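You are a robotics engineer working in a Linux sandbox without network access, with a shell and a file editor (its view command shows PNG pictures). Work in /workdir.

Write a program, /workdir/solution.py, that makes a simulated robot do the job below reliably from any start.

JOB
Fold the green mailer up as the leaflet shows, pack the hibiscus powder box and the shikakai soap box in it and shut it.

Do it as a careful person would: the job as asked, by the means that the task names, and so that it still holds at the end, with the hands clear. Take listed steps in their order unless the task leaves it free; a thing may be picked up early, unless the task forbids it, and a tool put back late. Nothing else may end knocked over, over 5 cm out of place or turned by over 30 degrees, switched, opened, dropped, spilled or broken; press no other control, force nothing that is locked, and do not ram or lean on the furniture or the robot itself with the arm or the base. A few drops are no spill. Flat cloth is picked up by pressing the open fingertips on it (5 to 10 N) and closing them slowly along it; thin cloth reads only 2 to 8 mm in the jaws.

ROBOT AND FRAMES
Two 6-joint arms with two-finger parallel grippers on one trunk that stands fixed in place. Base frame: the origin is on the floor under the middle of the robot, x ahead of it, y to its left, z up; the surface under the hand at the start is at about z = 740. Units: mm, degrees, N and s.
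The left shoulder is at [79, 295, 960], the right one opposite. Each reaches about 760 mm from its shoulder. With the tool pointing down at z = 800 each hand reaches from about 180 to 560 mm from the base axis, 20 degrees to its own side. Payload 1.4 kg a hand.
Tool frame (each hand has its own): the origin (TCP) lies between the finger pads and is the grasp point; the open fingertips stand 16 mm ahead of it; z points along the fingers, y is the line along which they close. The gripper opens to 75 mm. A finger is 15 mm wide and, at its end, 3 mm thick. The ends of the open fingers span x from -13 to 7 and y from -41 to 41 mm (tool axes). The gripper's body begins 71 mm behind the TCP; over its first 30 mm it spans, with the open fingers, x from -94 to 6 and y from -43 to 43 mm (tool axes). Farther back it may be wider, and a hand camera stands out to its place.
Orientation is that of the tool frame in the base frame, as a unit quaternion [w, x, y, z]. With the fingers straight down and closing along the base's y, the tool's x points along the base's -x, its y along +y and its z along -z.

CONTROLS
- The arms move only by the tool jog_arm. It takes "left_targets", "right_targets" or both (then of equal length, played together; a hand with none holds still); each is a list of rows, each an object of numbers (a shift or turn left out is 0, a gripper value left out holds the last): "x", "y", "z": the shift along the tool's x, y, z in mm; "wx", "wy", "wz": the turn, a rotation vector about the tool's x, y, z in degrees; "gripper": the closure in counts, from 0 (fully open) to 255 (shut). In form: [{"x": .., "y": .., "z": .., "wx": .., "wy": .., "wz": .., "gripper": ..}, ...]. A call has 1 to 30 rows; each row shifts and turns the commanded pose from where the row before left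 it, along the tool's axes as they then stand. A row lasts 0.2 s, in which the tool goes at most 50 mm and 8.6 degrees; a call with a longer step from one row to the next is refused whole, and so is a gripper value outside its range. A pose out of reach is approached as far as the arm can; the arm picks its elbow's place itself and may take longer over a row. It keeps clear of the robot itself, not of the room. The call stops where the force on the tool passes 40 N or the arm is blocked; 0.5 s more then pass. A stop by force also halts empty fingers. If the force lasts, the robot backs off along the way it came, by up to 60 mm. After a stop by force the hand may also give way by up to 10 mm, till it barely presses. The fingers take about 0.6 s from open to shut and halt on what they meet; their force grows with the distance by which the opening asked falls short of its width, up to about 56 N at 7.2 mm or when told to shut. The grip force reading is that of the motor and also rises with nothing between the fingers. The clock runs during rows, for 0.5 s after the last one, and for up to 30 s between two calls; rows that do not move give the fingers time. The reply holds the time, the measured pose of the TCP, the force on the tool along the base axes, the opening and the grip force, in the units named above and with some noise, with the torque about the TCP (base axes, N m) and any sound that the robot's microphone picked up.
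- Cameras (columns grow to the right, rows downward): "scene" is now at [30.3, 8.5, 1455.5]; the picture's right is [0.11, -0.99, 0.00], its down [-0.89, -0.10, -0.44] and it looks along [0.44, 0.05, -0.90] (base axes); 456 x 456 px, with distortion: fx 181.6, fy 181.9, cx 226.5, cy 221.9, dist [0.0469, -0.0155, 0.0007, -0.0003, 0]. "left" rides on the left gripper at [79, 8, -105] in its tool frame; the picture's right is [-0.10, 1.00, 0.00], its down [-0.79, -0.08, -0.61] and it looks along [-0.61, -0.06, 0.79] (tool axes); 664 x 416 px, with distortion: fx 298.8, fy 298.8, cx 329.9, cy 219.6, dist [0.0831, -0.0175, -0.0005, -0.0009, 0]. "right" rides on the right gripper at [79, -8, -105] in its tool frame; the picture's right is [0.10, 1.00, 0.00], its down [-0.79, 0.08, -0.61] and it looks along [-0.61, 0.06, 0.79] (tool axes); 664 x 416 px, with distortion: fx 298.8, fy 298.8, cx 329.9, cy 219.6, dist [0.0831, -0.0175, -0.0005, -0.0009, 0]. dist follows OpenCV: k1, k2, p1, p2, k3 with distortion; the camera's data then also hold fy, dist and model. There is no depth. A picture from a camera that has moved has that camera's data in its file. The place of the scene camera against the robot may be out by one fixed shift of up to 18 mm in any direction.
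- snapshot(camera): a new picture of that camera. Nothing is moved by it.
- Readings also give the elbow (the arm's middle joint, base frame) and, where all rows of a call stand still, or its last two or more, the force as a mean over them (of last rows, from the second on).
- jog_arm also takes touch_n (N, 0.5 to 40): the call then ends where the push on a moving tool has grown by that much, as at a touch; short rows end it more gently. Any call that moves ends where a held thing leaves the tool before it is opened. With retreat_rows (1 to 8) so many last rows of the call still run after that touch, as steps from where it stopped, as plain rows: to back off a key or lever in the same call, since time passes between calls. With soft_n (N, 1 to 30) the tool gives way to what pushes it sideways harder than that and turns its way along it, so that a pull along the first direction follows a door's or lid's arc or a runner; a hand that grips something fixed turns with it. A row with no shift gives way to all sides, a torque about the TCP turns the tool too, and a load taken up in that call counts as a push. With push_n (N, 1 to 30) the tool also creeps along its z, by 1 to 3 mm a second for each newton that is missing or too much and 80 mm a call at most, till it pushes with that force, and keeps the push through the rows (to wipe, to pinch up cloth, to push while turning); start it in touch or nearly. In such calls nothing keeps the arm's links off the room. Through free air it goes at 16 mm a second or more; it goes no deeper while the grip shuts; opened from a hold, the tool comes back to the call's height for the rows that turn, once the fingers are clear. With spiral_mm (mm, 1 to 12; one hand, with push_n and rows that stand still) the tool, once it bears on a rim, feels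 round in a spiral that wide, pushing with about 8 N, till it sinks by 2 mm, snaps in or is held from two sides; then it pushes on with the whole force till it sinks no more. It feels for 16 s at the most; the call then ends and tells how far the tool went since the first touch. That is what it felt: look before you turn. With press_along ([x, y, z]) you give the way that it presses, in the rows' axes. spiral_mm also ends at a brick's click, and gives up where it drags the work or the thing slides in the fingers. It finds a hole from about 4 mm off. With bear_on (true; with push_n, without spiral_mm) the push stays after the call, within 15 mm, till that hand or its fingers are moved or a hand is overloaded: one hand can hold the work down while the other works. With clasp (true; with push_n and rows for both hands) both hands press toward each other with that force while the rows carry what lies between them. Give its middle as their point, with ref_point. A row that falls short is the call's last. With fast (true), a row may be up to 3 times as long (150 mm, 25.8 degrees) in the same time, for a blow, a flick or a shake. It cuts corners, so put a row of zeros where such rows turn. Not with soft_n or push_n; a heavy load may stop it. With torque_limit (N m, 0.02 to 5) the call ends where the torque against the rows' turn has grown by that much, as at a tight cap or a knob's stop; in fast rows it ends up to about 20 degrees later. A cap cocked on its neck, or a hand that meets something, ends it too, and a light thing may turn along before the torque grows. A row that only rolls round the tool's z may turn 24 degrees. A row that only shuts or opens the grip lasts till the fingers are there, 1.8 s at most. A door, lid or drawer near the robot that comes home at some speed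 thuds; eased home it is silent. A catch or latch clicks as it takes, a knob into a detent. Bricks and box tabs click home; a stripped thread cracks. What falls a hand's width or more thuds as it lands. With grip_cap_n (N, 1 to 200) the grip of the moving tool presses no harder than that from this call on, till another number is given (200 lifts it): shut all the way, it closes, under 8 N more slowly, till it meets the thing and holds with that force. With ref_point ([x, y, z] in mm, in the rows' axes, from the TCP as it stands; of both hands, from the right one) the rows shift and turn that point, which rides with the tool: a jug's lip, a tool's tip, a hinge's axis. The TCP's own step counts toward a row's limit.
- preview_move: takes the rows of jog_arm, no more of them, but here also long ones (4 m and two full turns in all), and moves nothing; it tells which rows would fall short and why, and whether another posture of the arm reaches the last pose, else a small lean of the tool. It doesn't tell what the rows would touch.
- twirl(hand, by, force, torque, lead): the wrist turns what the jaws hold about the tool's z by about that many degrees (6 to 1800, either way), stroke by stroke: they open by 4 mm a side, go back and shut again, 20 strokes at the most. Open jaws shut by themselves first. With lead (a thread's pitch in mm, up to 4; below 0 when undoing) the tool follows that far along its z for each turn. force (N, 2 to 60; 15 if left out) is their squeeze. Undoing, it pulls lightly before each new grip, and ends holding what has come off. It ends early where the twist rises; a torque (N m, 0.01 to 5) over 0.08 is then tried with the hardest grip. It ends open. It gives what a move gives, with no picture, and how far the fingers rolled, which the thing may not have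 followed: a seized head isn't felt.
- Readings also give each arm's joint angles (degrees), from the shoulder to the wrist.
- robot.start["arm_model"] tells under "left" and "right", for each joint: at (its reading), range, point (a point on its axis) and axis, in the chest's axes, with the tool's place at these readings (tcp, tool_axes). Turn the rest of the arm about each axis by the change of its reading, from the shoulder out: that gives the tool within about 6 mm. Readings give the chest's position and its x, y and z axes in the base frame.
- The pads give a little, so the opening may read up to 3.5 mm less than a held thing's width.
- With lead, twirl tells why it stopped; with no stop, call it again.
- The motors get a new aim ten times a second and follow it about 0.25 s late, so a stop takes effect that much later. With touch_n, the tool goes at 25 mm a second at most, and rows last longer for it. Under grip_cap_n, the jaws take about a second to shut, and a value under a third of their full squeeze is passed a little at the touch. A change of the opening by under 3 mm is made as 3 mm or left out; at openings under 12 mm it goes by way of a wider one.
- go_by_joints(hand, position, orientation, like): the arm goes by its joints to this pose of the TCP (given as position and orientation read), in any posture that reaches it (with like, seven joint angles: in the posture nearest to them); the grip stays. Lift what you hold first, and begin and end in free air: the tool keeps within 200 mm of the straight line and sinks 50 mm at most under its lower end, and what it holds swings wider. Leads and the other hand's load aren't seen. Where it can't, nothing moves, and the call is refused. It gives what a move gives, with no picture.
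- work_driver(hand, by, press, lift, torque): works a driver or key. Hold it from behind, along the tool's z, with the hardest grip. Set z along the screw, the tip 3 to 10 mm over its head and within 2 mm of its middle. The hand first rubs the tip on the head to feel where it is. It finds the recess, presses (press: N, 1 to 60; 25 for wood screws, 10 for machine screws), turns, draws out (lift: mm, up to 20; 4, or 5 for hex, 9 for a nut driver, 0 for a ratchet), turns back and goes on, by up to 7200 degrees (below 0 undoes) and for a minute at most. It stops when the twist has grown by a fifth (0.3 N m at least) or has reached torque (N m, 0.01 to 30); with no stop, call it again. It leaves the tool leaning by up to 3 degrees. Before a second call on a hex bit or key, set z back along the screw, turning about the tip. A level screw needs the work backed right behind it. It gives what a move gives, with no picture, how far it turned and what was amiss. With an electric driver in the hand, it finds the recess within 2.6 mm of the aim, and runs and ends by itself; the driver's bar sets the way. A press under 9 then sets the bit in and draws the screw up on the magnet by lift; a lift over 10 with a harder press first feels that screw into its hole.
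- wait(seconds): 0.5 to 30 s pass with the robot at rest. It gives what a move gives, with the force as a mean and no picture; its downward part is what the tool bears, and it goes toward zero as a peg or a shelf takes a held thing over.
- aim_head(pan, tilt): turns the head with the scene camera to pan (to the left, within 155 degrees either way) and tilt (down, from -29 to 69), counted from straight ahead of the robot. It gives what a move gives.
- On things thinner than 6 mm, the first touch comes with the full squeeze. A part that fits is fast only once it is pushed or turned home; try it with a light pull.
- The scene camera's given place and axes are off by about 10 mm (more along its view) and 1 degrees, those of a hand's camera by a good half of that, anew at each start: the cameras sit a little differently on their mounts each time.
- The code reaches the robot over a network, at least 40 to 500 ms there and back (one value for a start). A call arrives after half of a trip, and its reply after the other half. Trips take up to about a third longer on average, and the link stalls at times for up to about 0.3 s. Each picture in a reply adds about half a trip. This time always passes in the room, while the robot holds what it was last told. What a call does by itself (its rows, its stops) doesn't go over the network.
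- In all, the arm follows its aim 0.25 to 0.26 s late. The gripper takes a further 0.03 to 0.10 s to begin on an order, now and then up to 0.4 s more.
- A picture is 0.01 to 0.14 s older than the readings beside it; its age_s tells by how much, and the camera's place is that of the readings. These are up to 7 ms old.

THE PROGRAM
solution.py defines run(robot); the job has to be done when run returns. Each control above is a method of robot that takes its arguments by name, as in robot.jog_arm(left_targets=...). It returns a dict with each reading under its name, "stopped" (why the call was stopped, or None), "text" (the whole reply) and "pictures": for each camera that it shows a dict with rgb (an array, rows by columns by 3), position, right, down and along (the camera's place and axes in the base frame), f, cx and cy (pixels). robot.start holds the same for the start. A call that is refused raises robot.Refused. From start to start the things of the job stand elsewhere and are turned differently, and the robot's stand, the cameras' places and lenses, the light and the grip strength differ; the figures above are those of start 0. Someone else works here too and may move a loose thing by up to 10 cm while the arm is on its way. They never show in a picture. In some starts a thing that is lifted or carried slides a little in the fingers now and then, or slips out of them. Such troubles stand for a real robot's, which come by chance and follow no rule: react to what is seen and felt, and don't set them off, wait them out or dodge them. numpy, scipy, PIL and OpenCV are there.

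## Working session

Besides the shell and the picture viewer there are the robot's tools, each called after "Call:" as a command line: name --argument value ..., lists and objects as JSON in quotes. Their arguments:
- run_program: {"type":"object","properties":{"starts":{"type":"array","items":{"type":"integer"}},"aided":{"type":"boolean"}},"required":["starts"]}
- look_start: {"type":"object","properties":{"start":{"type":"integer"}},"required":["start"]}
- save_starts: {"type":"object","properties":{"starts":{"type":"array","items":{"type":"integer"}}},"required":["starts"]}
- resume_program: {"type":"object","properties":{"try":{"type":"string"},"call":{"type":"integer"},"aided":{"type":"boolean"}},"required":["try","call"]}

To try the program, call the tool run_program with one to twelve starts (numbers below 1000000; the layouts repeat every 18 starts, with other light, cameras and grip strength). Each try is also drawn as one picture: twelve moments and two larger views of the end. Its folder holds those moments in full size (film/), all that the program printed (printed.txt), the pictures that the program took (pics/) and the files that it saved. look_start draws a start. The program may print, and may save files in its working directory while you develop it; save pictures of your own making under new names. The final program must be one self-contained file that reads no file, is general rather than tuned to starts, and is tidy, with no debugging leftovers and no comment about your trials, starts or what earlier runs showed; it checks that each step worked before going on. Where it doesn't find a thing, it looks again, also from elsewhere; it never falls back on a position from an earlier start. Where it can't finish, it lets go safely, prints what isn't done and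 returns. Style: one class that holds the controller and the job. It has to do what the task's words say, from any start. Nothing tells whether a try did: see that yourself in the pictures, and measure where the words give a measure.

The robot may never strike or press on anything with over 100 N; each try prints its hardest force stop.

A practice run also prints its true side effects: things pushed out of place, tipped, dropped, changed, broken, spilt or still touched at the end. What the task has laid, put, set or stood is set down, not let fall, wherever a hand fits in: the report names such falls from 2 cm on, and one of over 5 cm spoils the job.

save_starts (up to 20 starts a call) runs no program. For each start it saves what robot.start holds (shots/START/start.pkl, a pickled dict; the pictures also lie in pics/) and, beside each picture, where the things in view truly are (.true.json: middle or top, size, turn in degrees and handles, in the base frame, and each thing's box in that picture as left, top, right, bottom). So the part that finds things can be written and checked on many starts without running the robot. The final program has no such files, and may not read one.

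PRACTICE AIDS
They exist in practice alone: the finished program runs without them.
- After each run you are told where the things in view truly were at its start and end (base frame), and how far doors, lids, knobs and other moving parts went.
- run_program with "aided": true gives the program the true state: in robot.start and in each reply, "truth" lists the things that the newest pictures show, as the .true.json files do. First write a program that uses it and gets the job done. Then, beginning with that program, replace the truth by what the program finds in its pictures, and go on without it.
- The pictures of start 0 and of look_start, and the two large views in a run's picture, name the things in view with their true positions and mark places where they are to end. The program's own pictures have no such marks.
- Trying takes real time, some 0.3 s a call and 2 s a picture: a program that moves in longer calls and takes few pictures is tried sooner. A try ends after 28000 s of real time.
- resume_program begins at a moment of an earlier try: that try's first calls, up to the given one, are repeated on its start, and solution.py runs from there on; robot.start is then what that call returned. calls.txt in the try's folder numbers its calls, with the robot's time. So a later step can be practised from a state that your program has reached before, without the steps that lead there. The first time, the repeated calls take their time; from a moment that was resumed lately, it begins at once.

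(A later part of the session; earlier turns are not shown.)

Call:
run_program --starts '[13,0,2,11]' --aided true

```text
start 13: the program ran to its end; ended at 441 s after 228 calls; force stops 1, the hardest at 40 N; side effects: none; picture: runs/080_start13/film.png
truly, at the start (base frame, mm): green mailer middle [409.0, -35.0, 741.0], turned -80.0 degrees; hibiscus powder box middle [502.0, 205.0, 749.0], turned 17.0 degrees; green mailer inside top [413.0, -35.0, 743.0], turned -80.0 degrees; shikakai soap box middle [372.0, 252.0, 749.0], turned -177.0 degrees; green mailer left inner wall middle [376.0, 156.0, 741.0], turned to 0.0 degrees (shut 90.0, open 0.0); green mailer left wall top middle [382.0, 122.0, 741.0], turned to 0.0 degrees (shut 90.0, open 0.0); green mailer left outer wall middle [388.0, 88.0, 741.0], turned to -0.0 degrees (shut 90.0, open 0.0); green mailer left front ear middle [304.0, 63.0, 741.0], turned to -0.0 degrees (shut 90.0, open 0.0); folded uniform shorts middle [378.0, -617.0, 763.0], turned -90.0 degrees; green mailer left back ear middle [475.0, 93.0, 741.0], turned to 0.0 degrees (shut 90.0, open 0.0); folded uniform shorts middle [366.0, -627.0, 747.0], turned -91.0 degrees; green mailer right inner wall middle [442.0, -227.0, 741.0], turned to 0.0 degrees (shut 90.0, open 0.0); green mailer left lid wing middle [563.0, 98.0, 741.0], turned to 0.0 degrees (shut 90.0, open 0.0); green mailer front wall middle [323.0, -50.0, 741.0], turned to 0.0 degrees (shut 90.0, open 0.0); green mailer right front ear middle [343.0, -163.0, 741.0], turned to -0.0 degrees (shut 90.0, open 0.0); green mailer right wall top middle [436.0, -193.0, 741.0], turned to 0.0 degrees (shut 90.0, open 0.0)
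truly, at the end (base frame, mm): green mailer middle [336.0, -83.0, 742.0], turned 1.0 degrees; hibiscus powder box middle [515.0, 352.0, 749.0], turned 80.0 degrees; green mailer inside top [336.0, -79.0, 743.0], turned 1.0 degrees; shikakai soap box middle [372.0, 252.0, 749.0], turned -177.0 degrees; green mailer left front ear middle [223.0, -171.0, 744.0], turned to 0.0 degrees (shut 90.0, open 0.0); green mailer tuck flap middle [332.0, 174.0, 742.0], turned to 0.2 degrees (shut 90.0, open 0.0); green mailer front wall middle [338.0, -170.0, 744.0], turned to 5.2 degrees (shut 90.0, open 0.0); green mailer left lid wing middle [228.0, 90.0, 742.0], turned to 0.0 degrees (shut 90.0, open 0.0); green mailer left outer wall middle [211.0, -85.0, 741.0], turned to -0.4 degrees (shut 90.0, open 0.0); green mailer lid middle [334.0, 92.0, 742.0], turned to -0.0 degrees (shut 90.0, open 0.0); green mailer left wall top middle [176.0, -85.0, 741.0], turned to -0.0 degrees (shut 90.0, open 0.0); green mailer right front ear middle [452.0, -168.0, 744.0], turned to 0.1 degrees (shut 90.0, open 0.0); green mailer left inner wall middle [142.0, -86.0, 741.0], turned to -0.0 degrees (shut 90.0, open 0.0); green mailer right lid wing middle [439.0, 94.0, 742.0], turned to 0.0 degrees (shut 90.0, open 0.0); green mailer left back ear middle [220.0, 2.0, 742.0], turned to 0.1 degrees (shut 90.0, open 0.0); green mailer right outer wall middle [461.0, -81.0, 742.0], turned to 0.1 degrees (shut 90.0, open 0.0)
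truly, parts that move: green mailer left inner wall turns from 90 (shut) to 0 (open) degrees: 0 at the start, 0 to 0 on the way, -0 at the end; green mailer left wall top turns from 90 (shut) to 0 (open) degrees: 0 at the start, 0 to 0 on the way, -0 at the end; green mailer left outer wall turns from 90 (shut) to 0 (open) degrees: -0 at the start, -0.4 to -0 on the way, -0.4 at the end; green mailer left front ear turns from 90 (shut) to 0 (open) degrees: -0 at the start, -0 to -0 on the way, 0 at the end; green mailer left back ear turns from 90 (shut) to 0 (open) degrees: 0 at the start, 0 to 0.1 on the way, 0.1 at the end; green mailer right inner wall turns from 90 (shut) to 0 (open) degrees: 0 at the start, 0 to 0 on the way, -0 at the end; green mailer left lid wing turns from 90 (shut) to 0 (open) degrees: 0 at the start, 0 to 0.1 on the way, 0 at the end; green mailer front wall turns from 90 (shut) to 0 (open) degrees: 0 at the start, 0 to 18.1 on the way, 5.2 at the end
Not finished (the front wall did not lift): the front wall is not up; the back wall is not up; the right ears are not in; the left ears are not in; the right side is not locked; the left side is not locked; the hibiscus powder box is not packed; the shikakai soap box is not packed; the right wing is not in; the left wing is not in; the lid is not shut

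start 0: the program ran to its end; ended at 2301 s after 897 calls; force stops 0; side effects: none; picture: runs/080_start0/film.png
truly, at the start (base frame, mm): green mailer middle [368.0, -146.0, 741.0], turned -59.0 degrees; hibiscus powder box middle [463.0, 191.0, 749.0], turned -136.0 degrees; green mailer inside top [371.0, -144.0, 743.0], turned -59.0 degrees; shikakai soap box middle [361.0, 300.0, 749.0], turned -36.0 degrees; green mailer left outer wall middle [304.0, -38.0, 741.0], turned to -0.0 degrees (shut 90.0, open 0.0); green mailer left front ear middle [235.0, -91.0, 741.0], turned to -0.0 degrees (shut 90.0, open 0.0); green mailer left wall top middle [286.0, -8.0, 741.0], turned to 0.0 degrees (shut 90.0, open 0.0); green mailer left back ear middle [384.0, -3.0, 741.0], turned to 0.0 degrees (shut 90.0, open 0.0); green mailer front wall middle [292.0, -190.0, 741.0], turned to 0.0 degrees (shut 90.0, open 0.0); green mailer left inner wall middle [269.0, 22.0, 741.0], turned to 0.0 degrees (shut 90.0, open 0.0); green mailer back wall middle [444.0, -101.0, 741.0], turned to -0.0 degrees (shut 90.0, open 0.0); green mailer left lid wing middle [465.0, 34.0, 741.0], turned to 0.0 degrees (shut 90.0, open 0.0); green mailer right outer wall middle [431.0, -253.0, 741.0], turned to -0.0 degrees (shut 90.0, open 0.0); green mailer lid middle [518.0, -57.0, 741.0], turned to -0.0 degrees (shut 90.0, open 0.0); green mailer right front ear middle [352.0, -289.0, 741.0], turned to -0.0 degrees (shut 90.0, open 0.0); green mailer right back ear middle [501.0, -201.0, 741.0], turned to 0.0 degrees (shut 90.0, open 0.0)
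truly, at the end (base frame, mm): green mailer middle [459.0, -70.0, 741.0], turned -73.0 degrees; hibiscus powder box middle [470.0, -100.0, 752.0], turned -164.0 degrees; green mailer inside top [462.0, -68.0, 743.0], turned -73.0 degrees; shikakai soap box middle [452.0, -41.0, 752.0], turned 18.0 degrees; green mailer tuck flap middle [418.0, -82.0, 847.0], turned to 104.0 degrees (shut 90.0, open 0.0); green mailer right lid wing middle [480.0, -147.0, 821.0], turned to 92.9 degrees (shut 90.0, open 0.0); green mailer right front ear middle [455.0, -165.0, 772.0], turned to 89.5 degrees (shut 90.0, open 0.0); green mailer right wall top middle [485.0, -156.0, 805.0], turned to 80.5 degrees (shut 90.0, open 0.0); green mailer front wall middle [404.0, -87.0, 773.0], turned to 89.6 degrees (shut 90.0, open 0.0); green mailer lid middle [470.0, -66.0, 839.0], turned to 50.5 degrees (shut 90.0, open 0.0); green mailer right outer wall middle [486.0, -159.0, 773.0], turned to 89.6 degrees (shut 90.0, open 0.0); green mailer right inner wall middle [484.0, -152.0, 775.0], turned to 98.8 degrees (shut 90.0, open 0.0); green mailer left lid wing middle [432.0, 7.0, 821.0], turned to 93.2 degrees (shut 90.0, open 0.0); green mailer left wall top middle [432.0, 17.0, 805.0], turned to 81.2 degrees (shut 90.0, open 0.0); green mailer left outer wall middle [431.0, 20.0, 773.0], turned to 89.6 degrees (shut 90.0, open 0.0); folded uniform shorts middle [328.0, -617.0, 763.0], turned -90.0 degrees
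truly, parts that move: green mailer left outer wall turns from 90 (shut) to 0 (open) degrees: -0 at the start, -3.9 to 90.4 on the way, 89.6 at the end; green mailer left front ear turns from 90 (shut) to 0 (open) degrees: -0 at the start, -21.9 to 160.5 on the way, 89.5 at the end; green mailer left wall top turns from 90 (shut) to 0 (open) degrees: 0 at the start, -2.9 to 99.1 on the way, 81.2 at the end; green mailer left back ear turns from 90 (shut) to 0 (open) degrees: 0 at the start, -12.8 to 146 on the way, 89.5 at the end; green mailer front wall turns from 90 (shut) to 0 (open) degrees: 0 at the start, 0 to 145.9 on the way, 89.6 at the end; green mailer left inner wall turns from 90 (shut) to 0 (open) degrees: 0 at the start, 0 to 106.3 on the way, 98 at the end; green mailer back wall turns from 90 (shut) to 0 (open) degrees: -0 at the start, -0.1 to 92.4 on the way, 91.1 at the end; green mailer left lid wing turns from 90 (shut) to 0 (open) degrees: 0 at the start, -4 to 155.9 on the way, 93.2 at the end

start 2: the program ran to its end; ended at 1754 s after 697 calls; force stops 0; side effects: none; picture: runs/080_start2/film.png
truly, at the start (base frame, mm): green mailer middle [307.0, -15.0, 741.0], turned -108.0 degrees; hibiscus powder box middle [332.0, 310.0, 749.0], turned -19.0 degrees; green mailer inside top [311.0, -16.0, 743.0], turned -108.0 degrees; shikakai soap box middle [278.0, 211.0, 749.0], turned -140.0 degrees; green mailer front wall middle [224.0, 12.0, 741.0], turned to 0.0 degrees (shut 90.0, open 0.0); green mailer right outer wall middle [269.0, -134.0, 741.0], turned to -0.0 degrees (shut 90.0, open 0.0); green mailer right front ear middle [190.0, -97.0, 741.0], turned to -0.0 degrees (shut 90.0, open 0.0);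 green mailer left inner wall middle [367.0, 170.0, 741.0], turned to 0.0 degrees (shut 90.0, open 0.0); green mailer back wall middle [391.0, -42.0, 741.0], turned to -0.0 degrees (shut 90.0, open 0.0); green mailer right wall top middle [258.0, -167.0, 741.0], turned to 0.0 degrees (shut 90.0, open 0.0); green mailer right back ear middle [355.0, -151.0, 741.0], turned to 0.0 degrees (shut 90.0, open 0.0); green mailer left wall top middle [356.0, 138.0, 741.0], turned to 0.0 degrees (shut 90.0, open 0.0); green mailer right inner wall middle [248.0, -199.0, 741.0], turned to 0.0 degrees (shut 90.0, open 0.0); green mailer left front ear middle [260.0, 121.0, 741.0], turned to -0.0 degrees (shut 90.0, open 0.0); green mailer left outer wall middle [346.0, 104.0, 741.0], turned to -0.0 degrees (shut 90.0, open 0.0); green mailer left back ear middle [425.0, 68.0, 741.0], turned to 0.0 degrees (shut 90.0, open 0.0)
truly, at the end (base frame, mm): green mailer middle [542.0, -17.0, 741.0], turned -83.0 degrees; hibiscus powder box middle [258.0, 298.0, 749.0], turned 60.0 degrees; green mailer inside top [546.0, -16.0, 743.0], turned -83.0 degrees; shikakai soap box middle [559.0, 320.0, 749.0], turned 160.0 degrees; folded uniform shorts middle [328.0, -617.0, 763.0], turned -90.0 degrees; green mailer right wall top middle [553.0, -106.0, 805.0], turned to 79.8 degrees (shut 90.0, open 0.0); green mailer left front ear middle [499.0, 69.0, 772.0], turned to 89.6 degrees (shut 90.0, open 0.0); green mailer left wall top middle [531.0, 73.0, 805.0], turned to 86.8 degrees (shut 90.0, open 0.0); folded uniform shorts middle [316.0, -627.0, 747.0], turned -91.0 degrees; green mailer left lid wing middle [587.0, 95.0, 860.0], turned to -1.4 degrees (shut 90.0, open 0.0);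 green mailer right outer wall middle [554.0, -110.0, 773.0], turned to 89.6 degrees (shut 90.0, open 0.0); green mailer right inner wall middle [553.0, -103.0, 775.0], turned to 99.5 degrees (shut 90.0, open 0.0); green mailer left outer wall middle [530.0, 76.0, 773.0], turned to 89.6 degrees (shut 90.0, open 0.0); green mailer front wall middle [486.0, -24.0, 773.0], turned to 89.1 degrees (shut 90.0, open 0.0); green mailer right lid wing middle [612.0, -114.0, 860.0], turned to 2.1 degrees (shut 90.0, open 0.0); green mailer left inner wall middle [531.0, 69.0, 774.0], turned to 92.5 degrees (shut 90.0, open 0.0)
truly, parts that move: green mailer front wall turns from 90 (shut) to 0 (open) degrees: 0 at the start, 0 to 145.1 on the way, 89.1 at the end; green mailer right outer wall turns from 90 (shut) to 0 (open) degrees: -0 at the start, -0.1 to 90.5 on the way, 89.6 at the end; green mailer right front ear turns from 90 (shut) to 0 (open) degrees: -0 at the start, -19.9 to 158.1 on the way, 89.5 at the end; green mailer left inner wall turns from 90 (shut) to 0 (open) degrees: 0 at the start, 0 to 103.1 on the way, 92.5 at the end; green mailer back wall turns from 90 (shut) to 0 (open) degrees: -0 at the start, -0.2 to 92.4 on the way, 89.8 at the end; green mailer right wall top turns from 90 (shut) to 0 (open) degrees: 0 at the start, -2.2 to 95.5 on the way, 79.8 at the end; green mailer right back ear turns from 90 (shut) to 0 (open) degrees: 0 at the start, -14.1 to 147.6 on the way, 89.5 at the end; green mailer left wall top turns from 90 (shut) to 0 (open) degrees: 0 at the start, -2.6 to 99.4 on the way, 86.8 at the end
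Not finished (the hand is held up by something): the left side is not locked; the hibiscus powder box is not packed; the shikakai soap box is not packed; the right wing is not in; the left wing is not in; the lid is not shut

start 11: the program ran to its end; ended at 1773 s after 697 calls; force stops 1, the hardest at 42 N; side effects: none; picture: runs/080_start11/film.png
truly, at the start (base frame, mm): green mailer middle [461.0, -266.0, 741.0], turned 95.0 degrees; hibiscus powder box middle [598.0, 135.0, 749.0], turned -169.0 degrees; green mailer inside top [457.0, -267.0, 743.0], turned 95.0 degrees; shikakai soap box middle [588.0, -36.0, 749.0], turned -136.0 degrees; green mailer lid middle [287.0, -281.0, 741.0], turned to -0.0 degrees (shut 90.0, open 0.0); green mailer back wall middle [373.0, -274.0, 741.0], turned to -0.0 degrees (shut 90.0, open 0.0); green mailer right lid wing middle [278.0, -176.0, 741.0], turned to 0.0 degrees (shut 90.0, open 0.0); green mailer right back ear middle [365.0, -159.0, 741.0], turned to 0.0 degrees (shut 90.0, open 0.0); green mailer tuck flap middle [204.0, -287.0, 741.0], turned to 0.0 degrees (shut 90.0, open 0.0); green mailer left lid wing middle [295.0, -386.0, 741.0], turned to 0.0 degrees (shut 90.0, open 0.0); green mailer left back ear middle [384.0, -388.0, 741.0], turned to 0.0 degrees (shut 90.0, open 0.0); green mailer right outer wall middle [450.0, -142.0, 741.0], turned to -0.0 degrees (shut 90.0, open 0.0); green mailer right wall top middle [448.0, -107.0, 741.0], turned to 0.0 degrees (shut 90.0, open 0.0); green mailer right inner wall middle [445.0, -73.0, 741.0], turned to 0.0 degrees (shut 90.0, open 0.0); green mailer left outer wall middle [471.0, -391.0, 741.0], turned to -0.0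 degrees (shut 90.0, open 0.0); green mailer front wall middle [548.0, -259.0, 741.0], turned to 0.0 degrees (shut 90.0, open 0.0)
truly, at the end (base frame, mm): green mailer middle [465.0, 62.0, 741.0], turned -96.0 degrees; hibiscus powder box middle [704.0, 198.0, 749.0], turned -180.0 degrees; green mailer inside top [469.0, 62.0, 743.0], turned -96.0 degrees; shikakai soap box middle [641.0, -201.0, 749.0], turned -160.0 degrees; green mailer left front ear middle [441.0, 154.0, 773.0], turned to 91.2 degrees (shut 90.0, open 0.0); green mailer left inner wall middle [484.0, 255.0, 741.0], turned to -0.1 degrees (shut 90.0, open 0.0); green mailer left wall top middle [481.0, 221.0, 742.0], turned to -0.1 degrees (shut 90.0, open 0.0); green mailer left lid wing middle [550.0, 160.0, 858.0], turned to 1.1 degrees (shut 90.0, open 0.0); green mailer front wall middle [408.0, 68.0, 773.0], turned to 87.7 degrees (shut 90.0, open 0.0); green mailer left outer wall middle [478.0, 187.0, 742.0], turned to 0.0 degrees (shut 90.0, open 0.0); folded uniform shorts middle [43.0, -492.0, 763.0], turned -135.0 degrees; green mailer right inner wall middle [451.0, -78.0, 778.0], turned to 85.2 degrees (shut 90.0, open 0.0); green mailer left back ear middle [511.0, 151.0, 775.0], turned to 83.9 degrees (shut 90.0, open 0.0); green mailer right wall top middle [450.0, -95.0, 752.0], turned to 37.4 degrees (shut 90.0, open 0.0); green mailer tuck flap middle [554.0, 53.0, 939.0], turned to 0.1 degrees (shut 90.0, open 0.0); green mailer right front ear middle [424.0, -24.0, 773.0], turned to 90.5 degrees (shut 90.0, open 0.0)
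truly, parts that move: green mailer lid turns from 90 (shut) to 0 (open) degrees: -0 at the start, -1.4 to 9.4 on the way, -1.1 at the end; green mailer back wall turns from 90 (shut) to 0 (open) degrees: -0 at the start, -0.2 to 92.4 on the way, 81.3 at the end; green mailer right lid wing turns from 90 (shut) to 0 (open) degrees: 0 at the start, -1.3 to 6.5 on the way, -1.1 at the end; green mailer right back ear turns from 90 (shut) to 0 (open) degrees: 0 at the start, -12.7 to 148 on the way, 88.1 at the end; green mailer tuck flap turns from 90 (shut) to 0 (open) degrees: 0 at the start, 0 to 0.4 on the way, 0.1 at the end; green mailer left lid wing turns from 90 (shut) to 0 (open) degrees: 0 at the start, -1.7 to 26.6 on the way, 1.1 at the end; green mailer left back ear turns from 90 (shut) to 0 (open) degrees: 0 at the start, -12.7 to 141.6 on the way, 83.9 at the end; green mailer right outer wall turns from 90 (shut) to 0 (open) degrees: -0 at the start, -6.4 to 90.6 on the way, 6.9 at the end
Not finished (there is no room to work): the right side is not locked; the left side is not locked; the hibiscus powder box is not packed; the shikakai soap box is not packed; the right wing is not in; the left wing is not in; the lid is not shut
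```

```bash
cd /workdir; for k in 13 0 2 11; do wc runs/080_start$k/trace.txt; done; grep -v '^[0-9]* [lr] n' runs/080_start0/trace.txt | cut -c1-230
```

```text
  270  2322 14772 runs/080_start13/trace.txt
  866  7125 52841 runs/080_start0/trace.txt
  824  6376 44887 runs/080_start2/trace.txt
  756  6624 45865 runs/080_start11/trace.txt
40 CAL 364,-152,-60 mv-2.9,6.1,0.9 -0.2,-0.0,0.2,2.4,-1.8,1.5,-0.0,0.1,0.8,12.5,1.8,1.5,0.6,0.2,-1.0,-2.0,-2.0,-0.1,0.4,0.2 0.2,0.0,0.5,-1.6,1.5,-1.0,0.0,-0.0,0.5,-9.6,-2.4,0.2,-0.1,-0.9,2.9,1.1,-2.1,-0.1,-0.9,-0.1
40 SAVE the front wall is not up t77 real56
40 COURSE 364,-152,-60 -> 340,-80,8 cost 0 togo 73
40 > park hibiscus powder box
42 BOX hibi 464,187,45 true 463,191,749,-136,0
43 > pick left hibiscus powder box 464,187,45
51 > put left hibiscus powder box 580,340,0
56 COURSE 364,-152,-60 -> 360,-80,8 cost 0 togo 67
56 > drag
67 GLANCE 403,5,-50 mv-1.9,4.2,-0.2
67 COURSE 403,5,-50 -> 440,80,-38 cost 0 togo 37
67 > park hibiscus powder box
69 BOX hibi 576,339,0 true 577,341,749,-180,0
70 > pick left hibiscus powder box 576,339,0
77 > put left hibiscus powder box 260,360,100
82 COURSE 403,5,-50 -> 440,80,-38 cost 0 togo 32
82 > drag
94 GLANCE 407,28,-45 mv-2.1,4.0,0.5
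94 COURSE 407,28,-45 -> 440,80,-38 cost 0 togo 22
94 > drag
104 GLANCE 435,71,-33 mv-1.4,4.0,0.3
104 PREP front wall is  435,71,-33 1 left leeway 12 73s
108 LOOK 0.90 6s 438,71,-33 mv-3.6,2.5,0.3 
108 > pry front
123 LOOK 0.88 6s 437,72,-33 mv-1.9,1.6,0.4 
123 SETBACK the front wall did not lift
123 > recover
130 LOOK 0.93 6s 435,70,-34 mv-0.9,4.0,0.7 
130 PREP front wall is  435,70,-34 1 left leeway 12 0s
135 LOOK 0.91 4s 437,70,-34 mv-3.2,2.9,0.5 tL=2/0
135 > pry front
151 LOOK 0.88 6s 434,70,-34 mv-0.4,4.1,0.8 front=10
151 > take_edge front
170 LOOK 0.93 6s 434,72,-34 mv-1.2,3.0,0.9 front=86 feR=-9 feL=-10
170 SAVE the back wall is not up t418 real254
170 COURSE 434,72,-34 -> 340,20,-82 cost 134 togo 213
170 > carry
185 LOOK 0.92 7s 340,17,-83 mv-3.4,2.4,0.9 front=87 feR=-11 feL=-11
185 COURSE 340,17,-83 -> 340,17,-83 cost 238 togo 137
185 PREP back wall is n 340,17,-83 1 right leeway 11 21s
190 LOOK 0.87 7s 341,17,-83 mv-4.2,1.9,0.9 front=87 feR=-9 feL=-9
190 > pry wingR
206 LOOK 0.92 6s 339,18,-83 mv-3.7,3.6,0.5 front=87 tR=4/-0 feR=-10 wR=5 feL=-10
206 SETBACK the wing did not lift
206 > recover
214 LOOK 0.94 8s 341,16,-84 mv-5.5,1.8,0.5 front=87 feR=-8 wR=4 feL=-9
214 PREP back wall is n 341,16,-84 1 right leeway 12 0s
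218 LOOK 0.90 8s 341,15,-84 mv-6.7,2.1,0.7 front=87 feR=-9 wR=5 feL=-9
218 > pry wingR
234 LOOK 0.93 6s 341,16,-84 mv-4.9,1.6,0.9 front=87 feR=-9 wR=12 feL=-10
234 > hold_down
244 LOOK 0.93 7s 344,15,-84 mv-3.9,2.2,0.6 front=87 feR=-9 wR=12 feL=-10
254 > hold_down
269 LOOK 0.96 6s 345,15,-83 mv-4.2,2.1,0.1 front=87 back=83 feR=-9 feL=-9
269 SAVE the right ears are not in t674 real431
269 COURSE 345,15,-83 -> 360,20,-75 cost 0 togo 21
269 > carry
284 LOOK 0.89 7s 362,17,-76 mv-3.6,3.0,0.7 front=88 back=81 feR=-9 feL=-10
284 PREP right ears are 362,17,-76 1 right leeway 14 21s
285 > hold_front
298 LOOK 0.90 10s 361,17,-76 mv-3.2,3.4,0.4 front=88 back=80 feR=-9 feL=-10
298 > push_ear back
306 > push_ear front
321 LOOK 0.35 7s 361,17,-76 mv-4.4,2.6,0.5 front=87 back=69 beR=87 feR=95 feL=-9
321 SAVE the left ears are not in t828 real548
321 COURSE 361,17,-76 -> 400,20,-98 cost 0 togo 49
321 > park shikakai soap box
328 BOX shik 361,297,143 true 361,300,749,-36,0
329 > pick left shikakai soap box 361,297,323
336 > put left shikakai soap box 380,340,0
342 COURSE 361,17,-76 -> 400,20,-98 cost 0 togo 48
342 > carry
354 LOOK 0.95 5s 397,20,-97 mv-5.1,0.9,0.5 front=87 back=71 beR=87 feR=94 feL=-9
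354 PREP left ears are  397,20,-97 -1 left leeway 14 44s
355 > hold_front
367 LOOK 0.58 9s 399,20,-97 mv5.1,-0.1,-0.1 front=88 back=71 beR=87 feR=98/95 feL=-9
367 > push_ear back
377 > push_ear front
392 LOOK 0.93 7s 401,19,-97 mv5.3,1.5,-0.2 front=87 back=70 beR=87 feR=95 beL=88 feL=97
392 SAVE the right side is not locked t1012 real679
392 COURSE 401,19,-97 -> 440,100,-98 cost 127 togo 166
392 PREP right side is  401,19,-97 1 right leeway 9 2s
393 > hold_front
406 LOOK 0.89 8s 401,19,-97 mv-4.8,1.9,0.5 front=89 back=70 beR=87 feR=95 beL=87 feL=97
406 > nudge_back
411 > pry innerR
426 LOOK 0.84 10s 401,18,-98 mv-6.5,1.1,0.7 front=89 back=85 iR=8 beR=87 feR=95 wR=0/4 oL=4/0 tL=-4/-0 beL=87 feL=98
426 > crease_side
426 > take_edge innerR
442 LOOK 0.90 10s 399,19,-97 mv-5.1,2.4,0.3 front=89 back=85 oR=37 iR=12 beR=87 feR=94 wR=3 tL=-5/-0 beL=86 feL=96
442 > roll_side
450 > seat_side
476 LOOK 0.89 7s 401,19,-97 mv-5.5,0.2,-0.3 front=88 back=88 oR=90 tR=82 iR=98 beR=90 feR=90 wR=2 beL=86 feL=94
476 SAVE the left side is not locked t1238 real845
476 COURSE 401,19,-97 -> 480,-60,-82 cost 64 togo 113
476 > carry
491 LOOK 0.87 5s 480,-56,-82 mv-5.5,2.3,0.4 front=89 back=88 oR=90 tR=82 iR=98 beR=90 feR=90 tL=2/-0 beL=87 feL=95
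491 PREP left side is n 480,-56,-82 -1 left leeway 12 21s
492 > hold_front
505 LOOK 0.37 9s 485,-55,-82 mv4.8,-1.0,0.1 front=89 back=88 oR=90 tR=82 iR=98 beR=90 feR=90 beL=87 feL=95
505 > pry innerR
514 TEXT stopped in row 3 (left hand): the held thing left the tool; the commanded pose is now the measured one
514 SETBACK stopped in row 3 (left hand): the held thing left the tool; the commanded pose is now the measured one
514 > recover
524 LOOK 0.89 4s 484,-55,-83 mv4.7,1.1,-0.7 front=88 back=88 oR=90 tR=82 iR=98 beR=90 feR=90 wR=2 tL=-9/0 iL=14/0 beL=87 feL=95
524 PREP left side is n 484,-55,-83 -1 left leeway 13 0s
525 > hold_front
537 LOOK 0.94 7s 488,-55,-82 mv5.5,0.2,-0.0 front=89 back=87 oR=90 tR=82 iR=98 beR=90 feR=90 wR=3 tL=-9/0 iL=11/0 beL=87 feL=94
537 > pry innerR
553 LOOK 0.76 8s 489,-54,-82 mv5.3,-1.3,-0.1 front=89 back=87 oR=90 tR=82 iR=98 beR=90 feR=90 wR=2 tL=-5/-2 iL=14/10 beL=87 feL=95
553 > crease_side
553 > take_edge innerR
563 SETBACK jog_arm was refused: row 18 steps farther than a row can; nothing moved
563 > recover
565 TEXT left hand out of reach, approached as far as the arm can: row 10 (row 10: joint 6 at its end (1 is at the shoulder); short by 5.0 mm and 3.0 degrees)
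565 SETBACK a move fell short
573 LOOK 0.88 5s 485,-56,-82 mv5.9,2.6,-0.6 front=89 back=87 oR=90 tR=82 iR=98 beR=90 feR=90 wR=3 oL=43 iL=14/12 beL=87 feL=96
573 PREP left side is n 485,-56,-82 -1 left leeway 14 0s
574 > hold_front
587 LOOK 0.89 7s 488,-55,-81 mv4.9,2.3,-0.1 front=89 back=88 oR=90 tR=82 iR=98 beR=90 feR=90 wR=3 oL=42 iL=15/12 beL=86 feL=92/96
587 > roll_side
594 > seat_side
617 LOOK 0.84 6s 490,-55,-81 mv5.9,2.3,-0.3 front=89 back=88 oR=90 tR=82 iR=98 beR=90 feR=90 wR=2 oL=90 tL=82 iL=98 beL=90 feL=90
617 SAVE the hibiscus powder box is not packed t1590 real1078
617 COURSE 490,-55,-81 -> 460,-60,-90 cost 0 togo 9
617 > carry
632 LOOK 0.83 5s 465,-64,-90 mv-6.7,1.3,1.0 front=89 back=89 oR=90 tR=82 iR=98 beR=90 feR=90 oL=90 tL=82 iL=98 beL=90 feL=90
632 PREP hibiscus powde 465,-64,-90 1 left leeway 14 20s
635 BOX hibi 263,356,100 true 262,356,749,-80,0
635 > pick left hibiscus powder box 263,356,100
662 LOOK 0.78 5s 463,-67,-89 mv-6.7,1.8,0.5 front=89 back=89 oR=90 tR=82 iR=98 beR=90 feR=90 oL=90 tL=82 iL=98 beL=90 feL=90
662 SAVE the shikakai soap box is not packed t1676 real1129
662 PREP shikakai soap  463,-67,-89 1 left leeway 14 0s
673 BOX shik 382,338,-1 true 384,341,749,0,0
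673 > pick left shikakai soap box 382,338,-1
697 LOOK 0.79 4s 464,-66,-89 mv-5.8,0.8,0.7 front=89 back=89 oR=90 tR=82 iR=98 beR=90 feR=90 oL=90 tL=82 iL=98 beL=90 feL=90
697 SAVE the right wing is not in t1736 real1167
697 COURSE 464,-66,-89 -> 460,-60,-98 cost 0 togo 8
697 > carry
714 LOOK 0.79 6s 463,-62,-97 mv-6.5,0.6,0.3 front=89 back=89 oR=90 tR=82 iR=98 beR=90 feR=90 oL=90 tL=82 iL=98 beL=90 feL=90
714 PREP right wing is  463,-62,-97 1 right leeway 14 19s
714 > hold_front
728 LOOK 0.67 9s 460,-61,-98 mv-6.4,2.1,0.8 front=89 back=89 oR=90 tR=82 iR=98 beR=90 feR=90 wR=2 oL=90 tL=82 iL=98 beL=90 feL=90
728 > crease_flap wingR
742 LOOK 0.82 7s 461,-61,-98 mv-6.3,1.0,0.6 front=89 back=89 oR=90 tR=82 iR=98 beR=90 feR=90 wR=58 oL=90 tL=82 iL=98 beL=90 feL=90
742 > squeeze_flap wingR
761 LOOK 0.77 4s 461,-57,-97 mv-2.9,1.3,0.4 front=90 back=89 oR=90 tR=82 iR=98 beR=90 feR=90 wR=95/93 oL=90 tL=82 iL=98 beL=90 feL=90
761 SAVE the left wing is not in t1904 real1275
761 COURSE 461,-57,-97 -> 460,-100,-82 cost 0 togo 17
761 > carry
774 LOOK 0.74 4s 458,-101,-83 mv-6.1,3.2,0.8 front=89 back=89 oR=90 tR=82 iR=98 beR=90 feR=90 wR=93 oL=90 tL=82 iL=98 beL=90 feL=90
774 PREP left wing is n 458,-101,-83 -1 left leeway 14 14s
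775 > hold_front
787 LOOK 0.28 8s 462,-100,-83 mv5.7,1.0,-0.8 front=89 back=89 oR=90 tR=82 iR=98 beR=90 feR=90 wR=92 oL=90 tL=82 iL=98 beL=90 feL=90
787 > crease_flap wingR
800 LOOK 0.70 10s 461,-102,-83 mv7.3,2.5,-0.2 front=89 back=90 oR=90 tR=82 iR=98 beR=90 feR=90 wR=93 oL=90 tL=82 iL=98 beL=90 feL=90 wL=57
800 > squeeze_flap wingR
818 LOOK 0.78 5s 459,-102,-83 mv6.3,3.3,-0.1 front=89 back=89 oR=90 tR=82 iR=98 beR=90 feR=90 wR=94 oL=90 tL=82 iL=98 beL=90 feL=90 wL=93
818 SAVE the lid is not shut t2062 real1390
818 COURSE 459,-102,-83 -> 440,-80,-68 cost 0 togo 16
818 > carry
831 LOOK 0.78 3s 444,-80,-68 mv-5.6,3.2,0.2 front=89 back=89 oR=90 tR=82 iR=98 beR=90 feR=90 wR=93 oL=90 tL=82 iL=98 beL=90 feL=90 wL=93
831 PREP lid is not shu 444,-80,-68 -1 left leeway 14 16s
832 > hold_front
845 LOOK 0.79 10s 446,-77,-68 mv4.2,3.1,0.2 front=90 back=89 oR=90 tR=82 iR=98 beR=90 feR=90 wR=93 oL=90 tL=82 iL=98 beL=90 feL=90 wL=94
845 > crease_flap tuck
863 LOOK 0.70 21s 446,-78,-68 mv4.9,3.2,-0.2 front=90 back=89 tuck=42 oR=90 tR=82 iR=98 beR=90 feR=90 wR=94 oL=90 tL=82 iL=98 beL=90 feL=90 wL=95
863 > squeeze_flap tuck
893 LOOK 0.70 5s 456,-76,-73 mv4.9,4.3,0.0 front=90 back=92 lid=99/50 tuck=97/104 oR=90 tR=82 iR=98 beR=90 feR=90 wR=94 oL=90 tL=82 iL=98 beL=90 feL=90 wL=77/93
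893 > recover
896 END real1557
```

View /workdir/runs/080_start0/film.png

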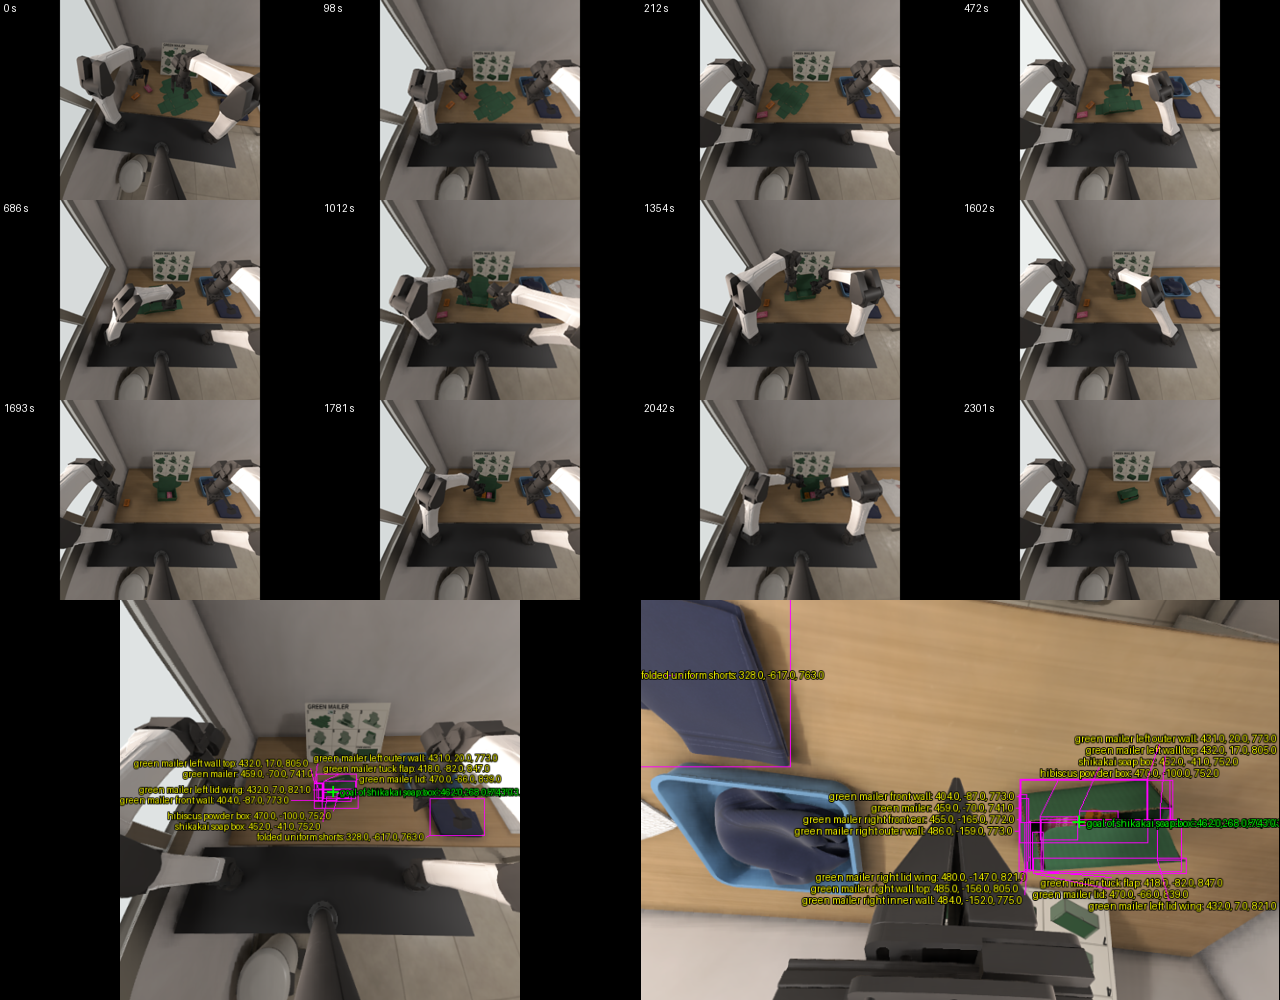

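```bash
cd /workdir; awk '$1>=845' runs/080_start0/trace.txt | cut -c1-200; echo; awk '$1>=108 && $1<=152' runs/080_start0/trace.txt | cut -c1-200
```

```text
845 LOOK 0.79 10s 446,-77,-68 mv4.2,3.1,0.2 front=90 back=89 oR=90 tR=82 iR=98 beR=90 feR=90 wR=93 oL=90 tL=82 iL=98 beL=90 feL=90 wL=94
845 > crease_flap tuck
846 l n20 g101,60,253 e-1,-2,-0 F0,-0,-1 op36.1/0 mv4.2,3.1,0.2   
847 l n1 g80,60,233 e1,-1,-1 F2,-1,-1 op36.1/0 mv4.2,3.1,0.2   
848 l n1 g80,60,233 e-2,1,2 F1,-1,-1 op36.1/0 mv4.2,3.1,0.2   
849 l n1 g80,60,233 e-0,-0,-2 F-1,1,1 op36.1/0 mv4.2,3.1,0.2   
850 l n1 g80,60,233 e-0,-0,-2 F-1,1,0 op36.1/0 mv4.2,3.1,0.2   
851 l n4 g57,59,210 e0,-1,1 F1,0,-0 op36.1/0 mv4.2,3.1,0.2   
852 l n4 g57,59,210 e0,-1,1 F0,-1,0 op2.1/56 mv4.2,3.1,0.2   
853 l n21 g57,25,183 e2,2,-1 F3,-2,4 op2.1/56 mv4.2,3.1,0.2 tuck=78  
855 l n13 g91,13,226 e-3,0,0 F-2,0,0 op36.1/0 mv4.2,3.1,0.2 tuck=44  
856 l n14 fly 376,102,1014 e3 mv4.2,3.1,0.2   
858 l n10 fly 340,-117,1019 e6 mv4.2,3.1,0.2   
860 l n25 fly 453,60,973 e3 mv4.2,3.1,0.2   
862 l n27 fly 336,-42,912 e4 mv4.2,3.1,0.2   
863 LOOK 0.70 21s 446,-78,-68 mv4.9,3.2,-0.2 front=90 back=89 tuck=42 oR=90 tR=82 iR=98 beR=90 feR=90 wR=94 oL=90 tL=82 iL=98 beL=90 feL=90 wL=95
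863 > squeeze_flap tuck
864 l n19 g20,53,257 e-0,1,0 F2,-1,-1 op40.0/0 mv4.9,3.2,-0.2   
865 l n1 g20,52,228 e-0,0,-10 F-3,4,2 op40.0/0 mv4.9,3.2,-0.2   
866 l n1 g20,52,228 e-1,1,2 F-1,-0,-1 op40.0/0 mv4.9,3.2,-0.2   
867 l n1 g20,52,228 e1,0,2 F-2,2,1 op40.0/0 mv4.9,3.2,-0.2   
868 l n1 g20,52,228 e0,0,0 F-1,1,0 op40.0/0 mv4.9,3.2,-0.2   
869 l n19 g20,44,180 e8,-10,-2 F-1,1,5 op54.1/1 mv4.9,3.2,-0.2 back=91 lid=12 tuck=73  
870 l n7 g20,42,154 e7,-13,20 F2,-1,12 op39.3/1 mv4.9,3.2,-0.2 lid=10 tuck=83  
871 l n6 g20,49,142 e3,-8,8 F0,0,4 op24.6/1 mv4.9,3.2,-0.2 lid=3 tuck=142  
872 l n8 g20,59,138 e1,-5,13 F3,-2,2 op6.0/12 mv4.9,3.2,-0.2 lid=0 tuck=172  
873 r n11 g-42,-57,115 e3,-1,-4 F-1,1,-1 op30.4/0 mv4.6,4.1,-0.2   
874 r n17 fly 250,-294,1009 e1 mv4.6,4.1,-0.2   
875 l n24 g20,-10,96 e0,-7,-2 F1,-2,5 op5.3/56 mv0.7,11.1,0.8 lid=68  
877 r n17 g-45,13,150 e-1,-3,2 F-0,-1,0 op0.0/39 mv1.6,11.5,0.8   
878 r n2 g-45,-6,108 e-1,-2,-4 F-1,5,0 op0.0/40 mv1.6,11.5,0.8   
879 r n1 g-45,-6,108 e-0,-1,-2 F0,-0,-2 op0.0/39 mv1.6,11.5,0.8   
880 r n1 g-45,-6,108 e-0,1,2 F0,0,0 op0.0/40 mv1.6,11.5,0.8   
881 r n1 g-45,-6,108 e-1,0,1 F-0,3,0 op0.0/39 mv1.6,11.5,0.8   
882 r n7 g-45,-12,95 e-2,-1,2 F2,-3,3 op0.0/40 mv1.6,11.5,0.8   
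883 l n23 g55,-36,141 e-0,-3,3 F-1,-1,0 op26.5/0 mv2.7,14.1,4.8 tuck=104  
884 r n20 g-45,-18,62 e-0,1,15 F-2,-2,19 op0.0/40 mv2.7,14.1,4.8 lid=82  
887 r n35 g-45,-17,79 e2,2,5 F-1,-0,1 op0.0/39 mv3.3,15.4,4.8 lid=79  
888 r n2 g-45,-6,137 e2,-1,-1 F-0,-1,-2 op0.0/39 mv2.3,15.0,4.8 lid=50  
889 l n12 fly 281,13,944 e2 mv2.3,15.0,4.8   
891 l n13 fly 249,290,1012 e5 mv2.3,15.0,4.8   
892 r n7 fly 496,-193,886 e4 mv2.3,15.0,4.8   
893 LOOK 0.70 5s 456,-76,-73 mv4.9,4.3,0.0 front=90 back=92 lid=99/50 tuck=97/104 oR=90 tR=82 iR=98 beR=90 feR=90 wR=94 oL=90 tL=82 iL=98 beL=90 feL=90 wL=77/93
893 > recover
894 r n10 fly 249,-294,1007 e3 mv4.9,4.3,0.0   
896 END real1557

108 LOOK 0.90 6s 438,71,-33 mv-3.6,2.5,0.3 
108 > pry front
109 l n19 g22,-122,50 e-0,-1,5 F-5,2,0 op72.5/0 mv-3.6,2.5,0.3   
111 l n2 g22,-122,7 e1,1,7 F6,-1,-1 op72.5/0 mv-3.6,2.5,0.3   
112 l n1 g22,-122,7 e-0,-1,-1 F7,-2,-1 op72.5/0 mv-3.6,2.5,0.3   
113 l n1 g22,-122,7 e-1,-0,-2 F1,-0,0 op72.5/0 mv-3.6,2.5,0.3   
114 l n1 g22,-122,7 e-2,-1,-2 F-7,2,1 op72.5/0 mv-3.6,2.5,0.3   
115 l n12 g22,-86,1 e0,-1,0 F6,-1,16 op72.5/0 mv-3.6,2.5,0.3   
116 l n5 g22,-86,1 e0,-2,0 F-1,0,16 op68.8/8 mv-3.0,1.7,0.3   
117 l n8 g22,-52,3 e1,2,-1 F5,-1,16 op50.8/0 mv-3.0,1.7,0.3   
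118 l n2 g22,-52,3 e0,-8,1 F0,-1,17 op74.1/0 mv-3.0,1.7,0.3   
119 l n5 g22,-55,49 e-2,-4,-7 F0,1,-1 op74.5/0 mv-3.0,1.7,0.3   
120 l n11 fly 252,-48,1044 e2 mv-3.0,1.7,0.3   
122 l n14 fly 373,328,1016 e2 mv-3.0,1.7,0.3   
123 LOOK 0.88 6s 437,72,-33 mv-1.9,1.6,0.4 
123 SETBACK the front wall did not lift
123 > recover
124 l n9 fly 250,296,1010 e2 mv-1.9,1.6,0.4   
127 l n7 fly 264,298,1042 e1 mv-1.9,1.6,0.4   
129 r n15 fly 511,-84,979 e3 mv-1.9,1.6,0.4   
130 LOOK 0.93 6s 435,70,-34 mv-0.9,4.0,0.7 
130 PREP front wall is  435,70,-34 1 left leeway 12 0s
131 r n15 fly 252,-294,1010 e3 mv-0.9,4.0,0.7   
132 l n3 fly 265,313,1043 e1 mv-0.9,4.0,0.7   
134 l n10 fly 286,-20,1035 e5 mv-0.9,4.0,0.7   
135 LOOK 0.91 4s 437,70,-34 mv-3.2,2.9,0.5 tL=2/0
135 > pry front
136 l n12 g22,-122,50 e-0,-0,1 F-8,1,-0 op72.2/0 mv-3.2,2.9,0.5   
138 l n2 g22,-122,7 e2,1,5 F2,-1,0 op72.2/0 mv-3.2,2.9,0.5   
139 l n1 g22,-122,7 e-2,1,-2 F1,-1,1 op72.2/0 mv-3.2,2.9,0.5   
140 l n1 g22,-122,7 e1,-0,0 F-2,2,1 op72.2/0 mv-3.2,2.9,0.5   
141 l n12 g22,-86,1 e0,-3,0 F-1,1,15 op72.0/0 mv-3.2,2.9,0.5   
142 l n5 g22,-86,1 e1,-4,0 F2,-1,16 op61.0/8 mv-3.2,2.9,0.5   
143 l n7 g22,-60,3 e1,-0,-0 F-0,-1,17 op60.7/7 mv-3.2,2.9,0.5 front=14  
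144 l n5 g22,-60,3 e1,1,-0 F1,-1,17 op59.3/12 mv-3.2,2.9,0.5 front=24  
146 l n2 g22,-60,3 e1,-4,2 F2,-1,17 op74.3/0 mv-3.2,2.9,0.5 front=9  
147 l n5 g22,-57,49 e-2,-3,-8 F-2,-0,-1 op75.0/0 mv-3.2,2.9,0.5   
148 l n14 fly 320,103,878 e2 mv-3.2,2.9,0.5   
150 l n13 fly 426,241,932 e2 mv-3.2,2.9,0.5   
151 LOOK 0.88 6s 434,70,-34 mv-0.4,4.1,0.8 front=10
151 > take_edge front
152 l n12 g22,-127,51 e-1,1,1 F-0,1,0 op29.9/0 mv-0.4,4.1,0.8   
```

```bash
cd /workdir; cat > dev/s.sh <<'EOF'
# sh dev/s.sh run_startK [from] [to]: summary ; with F=1 all lines
cd /workdir; awk -v a=${2:-0} -v b=${3:-99999} '$1>=a && $1<=b || !($1 ~ /^[0-9]+$/)' runs/$1/trace.txt | { [ -n "$F" ] && cat || grep -v '^[0-9]* [lr] n'; } | sed -e 's/ oR=90 tR=82 iR=98 beR=90 feR=90/ [R]/; s/ oL=90 tL=82 iL=98 beL=90 feL=90/ [L]/; s/front=/f=/; s/back=/b=/' | cut -c1-${W:-170}
EOF
sh dev/s.sh 080_start13
```

```text
40 CAL 412,-33,-80 mv1.2,-3.5,0.2 0.5,-0.6,0.3,-2.7,1.8,-3.8,0.1,-0.0,0.7,-6.1,-1.1,3.2,0.0,0.1,1.2,-3.7,-0.2,-0.1,0.1,0.4 0.3,-1.0,0.2,0.3,1.7,2.9,0.0,0.0,0.7,5.0,2.2,0.
40 SAVE the front wall is not up t66 real47
40 COURSE 412,-33,-80 -> 440,-120,-142 cost 0 togo 102
40 > drag
51 GLANCE 326,-121,-47 mv-0.7,-1.6,0.3
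51 COURSE 326,-121,-47 -> 340,-80,8 cost 0 togo 54
51 > drag
61 GLANCE 304,-97,-40 mv-0.0,-2.2,-0.1
61 COURSE 304,-97,-40 -> 340,-80,8 cost 0 togo 48
61 > drag
70 GLANCE 372,-116,-20 mv-1.0,-2.5,-0.2
70 COURSE 372,-116,-20 -> 360,-80,8 cost 0 togo 29
70 > drag
79 GLANCE 355,-130,-15 mv-0.7,-1.3,-0.1
79 COURSE 355,-130,-15 -> 360,-80,8 cost 0 togo 24
79 > drag
79 > park hibiscus powder box
81 BOX hibi 506,208,17 true 502,205,749,17,0
82 > pick left hibiscus powder box 506,208,17
91 > put left hibiscus powder box 520,360,80
96 COURSE 355,-130,-15 -> 360,-80,8 cost 0 togo 24
96 > drag
106 GLANCE 343,-87,-2 mv-0.9,-2.8,-0.1
106 PREP front wall is  343,-87,-2 1 right leeway 12 75s
110 LOOK 0.85 5s 346,-87,-2 mv-4.0,-3.5,0.0 
110 > pry front
126 LOOK 0.74 5s 347,-87,-2 mv-4.2,-3.7,0.2 f=3
126 SETBACK the front wall did not lift
126 > recover
133 LOOK 0.81 5s 346,-88,-2 mv-3.1,-2.7,0.1 f=3
133 PREP front wall is  346,-88,-2 1 right leeway 12 0s
135 TEXT right hand out of reach, approached as far as the arm can: row 7 (row 7: the arm would meet the robot's body; short by 4.0 mm and 1.0 degrees)
135 SETBACK a move fell short
135 > recover
142 LOOK 0.76 7s 346,-89,-2 mv-2.9,-2.4,0.0 f=3 wL=7/0
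142 PREP front wall is  346,-89,-2 1 right leeway 12 0s
147 LOOK 0.76 5s 346,-88,-2 mv-2.9,-2.7,0.1 f=3
147 > pry front
157 TEXT stops so far: 1, the hardest at 40 N | stopped in row 3 (right hand): the force on the tool passed its limit at 40 N (the readings are from after the stop); the 
157 SETBACK stopped in row 3 (right hand): the force on the tool passed its limit at 40 N (the readings are from after the stop); the commanded pose is now the measured o
157 > recover
158 TEXT stops so far: 1, the hardest at 40 N
159 TEXT stops so far: 1, the hardest at 40 N
160 TEXT stops so far: 1, the hardest at 40 N
161 TEXT stops so far: 1, the hardest at 40 N
162 TEXT stops so far: 1, the hardest at 40 N
164 TEXT stops so far: 1, the hardest at 40 N
165 LOOK 0.82 5s 346,-86,-2 mv-2.9,-3.1,-0.0 f=3 tL=-7/-0
165 COURSE 346,-86,-2 -> 340,-80,8 cost 0 togo 10
165 PREP front wall is  346,-86,-2 1 right leeway 11 4s
166 TEXT stops so far: 1, the hardest at 40 N
167 TEXT stops so far: 1, the hardest at 40 N
169 TEXT stops so far: 1, the hardest at 40 N
170 LOOK 0.80 5s 346,-86,-2 mv-3.4,-2.7,-0.0 f=3 tL=-7/-0
170 > pry front
171 TEXT stops so far: 1, the hardest at 40 N
173 TEXT stops so far: 1, the hardest at 40 N
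174 TEXT stops so far: 1, the hardest at 40 N
175 TEXT stops so far: 1, the hardest at 40 N
176 TEXT stops so far: 1, the hardest at 40 N
177 TEXT stops so far: 1, the hardest at 40 N
178 TEXT stops so far: 1, the hardest at 40 N
179 TEXT right hand out of reach, approached as far as the arm can: row 1 (row 1: the arm can't take that pose from this posture; short by 0.0 mm and 3.0 degrees) | stops
179 SETBACK a move fell short
179 > recover
180 TEXT stops so far: 1, the hardest at 40 N
181 TEXT stops so far: 1, the hardest at 40 N
182 TEXT stops so far: 1, the hardest at 40 N
183 TEXT stops so far: 1, the hardest at 40 N
184 TEXT stops so far: 1, the hardest at 40 N
186 TEXT stops so far: 1, the hardest at 40 N
187 LOOK 0.83 6s 347,-83,-2 mv-3.3,-2.4,0.6 f=4
187 COURSE 347,-83,-2 -> 340,-80,8 cost 0 togo 9
187 > drag
188 TEXT stops so far: 1, the hardest at 40 N
190 TEXT stops so far: 1, the hardest at 40 N
191 TEXT stops so far: 1, the hardest at 40 N
192 TEXT stops so far: 1, the hardest at 40 N
193 TEXT stops so far: 1, the hardest at 40 N
194 TEXT stops so far: 1, the hardest at 40 N
195 TEXT stops so far: 1, the hardest at 40 N
196 TEXT stops so far: 1, the hardest at 40 N
197 GLANCE 337,-80,1 mv-0.5,-1.8,0.3
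197 PREP front wall is  337,-80,1 1 right leeway 14 14s
198 TEXT stops so far: 1, the hardest at 40 N
200 TEXT stops so far: 1, the hardest at 40 N
201 LOOK 0.81 5s 339,-79,1 mv-3.3,-3.1,0.3 f=4 tL=-9/-0 feL=3/0
201 > pry front
202 TEXT stops so far: 1, the hardest at 40 N
204 TEXT stops so far: 1, the hardest at 40 N
205 TEXT stops so far: 1, the hardest at 40 N
206 TEXT stops so far: 1, the hardest at 40 N
207 TEXT stops so far: 1, the hardest at 40 N
208 TEXT stops so far: 1, the hardest at 40 N
209 TEXT stops so far: 1, the hardest at 40 N
210 TEXT stops so far: 1, the hardest at 40 N
211 TEXT stops so far: 1, the hardest at 40 N
212 TEXT stops so far: 1, the hardest at 40 N
213 TEXT stops so far: 1, the hardest at 40 N
214 TEXT stops so far: 1, the hardest at 40 N
216 TEXT stops so far: 1, the hardest at 40 N
217 LOOK 0.90 5s 339,-80,1 mv-2.9,-2.8,0.2 f=5 feL=4/0
217 SETBACK the front wall did not lift
217 > recover
218 TEXT stops so far: 1, the hardest at 40 N
219 TEXT stops so far: 1, the hardest at 40 N
220 TEXT stops so far: 1, the hardest at 40 N
221 TEXT stops so far: 1, the hardest at 40 N
223 TEXT stops so far: 1, the hardest at 40 N
224 LOOK 0.81 5s 340,-81,1 mv-3.7,-2.1,0.3 f=6 tL=-4/-0
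224 > recover
225 TEXT stops so far: 1, the hardest at 40 N
226 TEXT stops so far: 1, the hardest at 40 N
227 TEXT stops so far: 1, the hardest at 40 N
228 TEXT stops so far: 1, the hardest at 40 N
228 END real262
```

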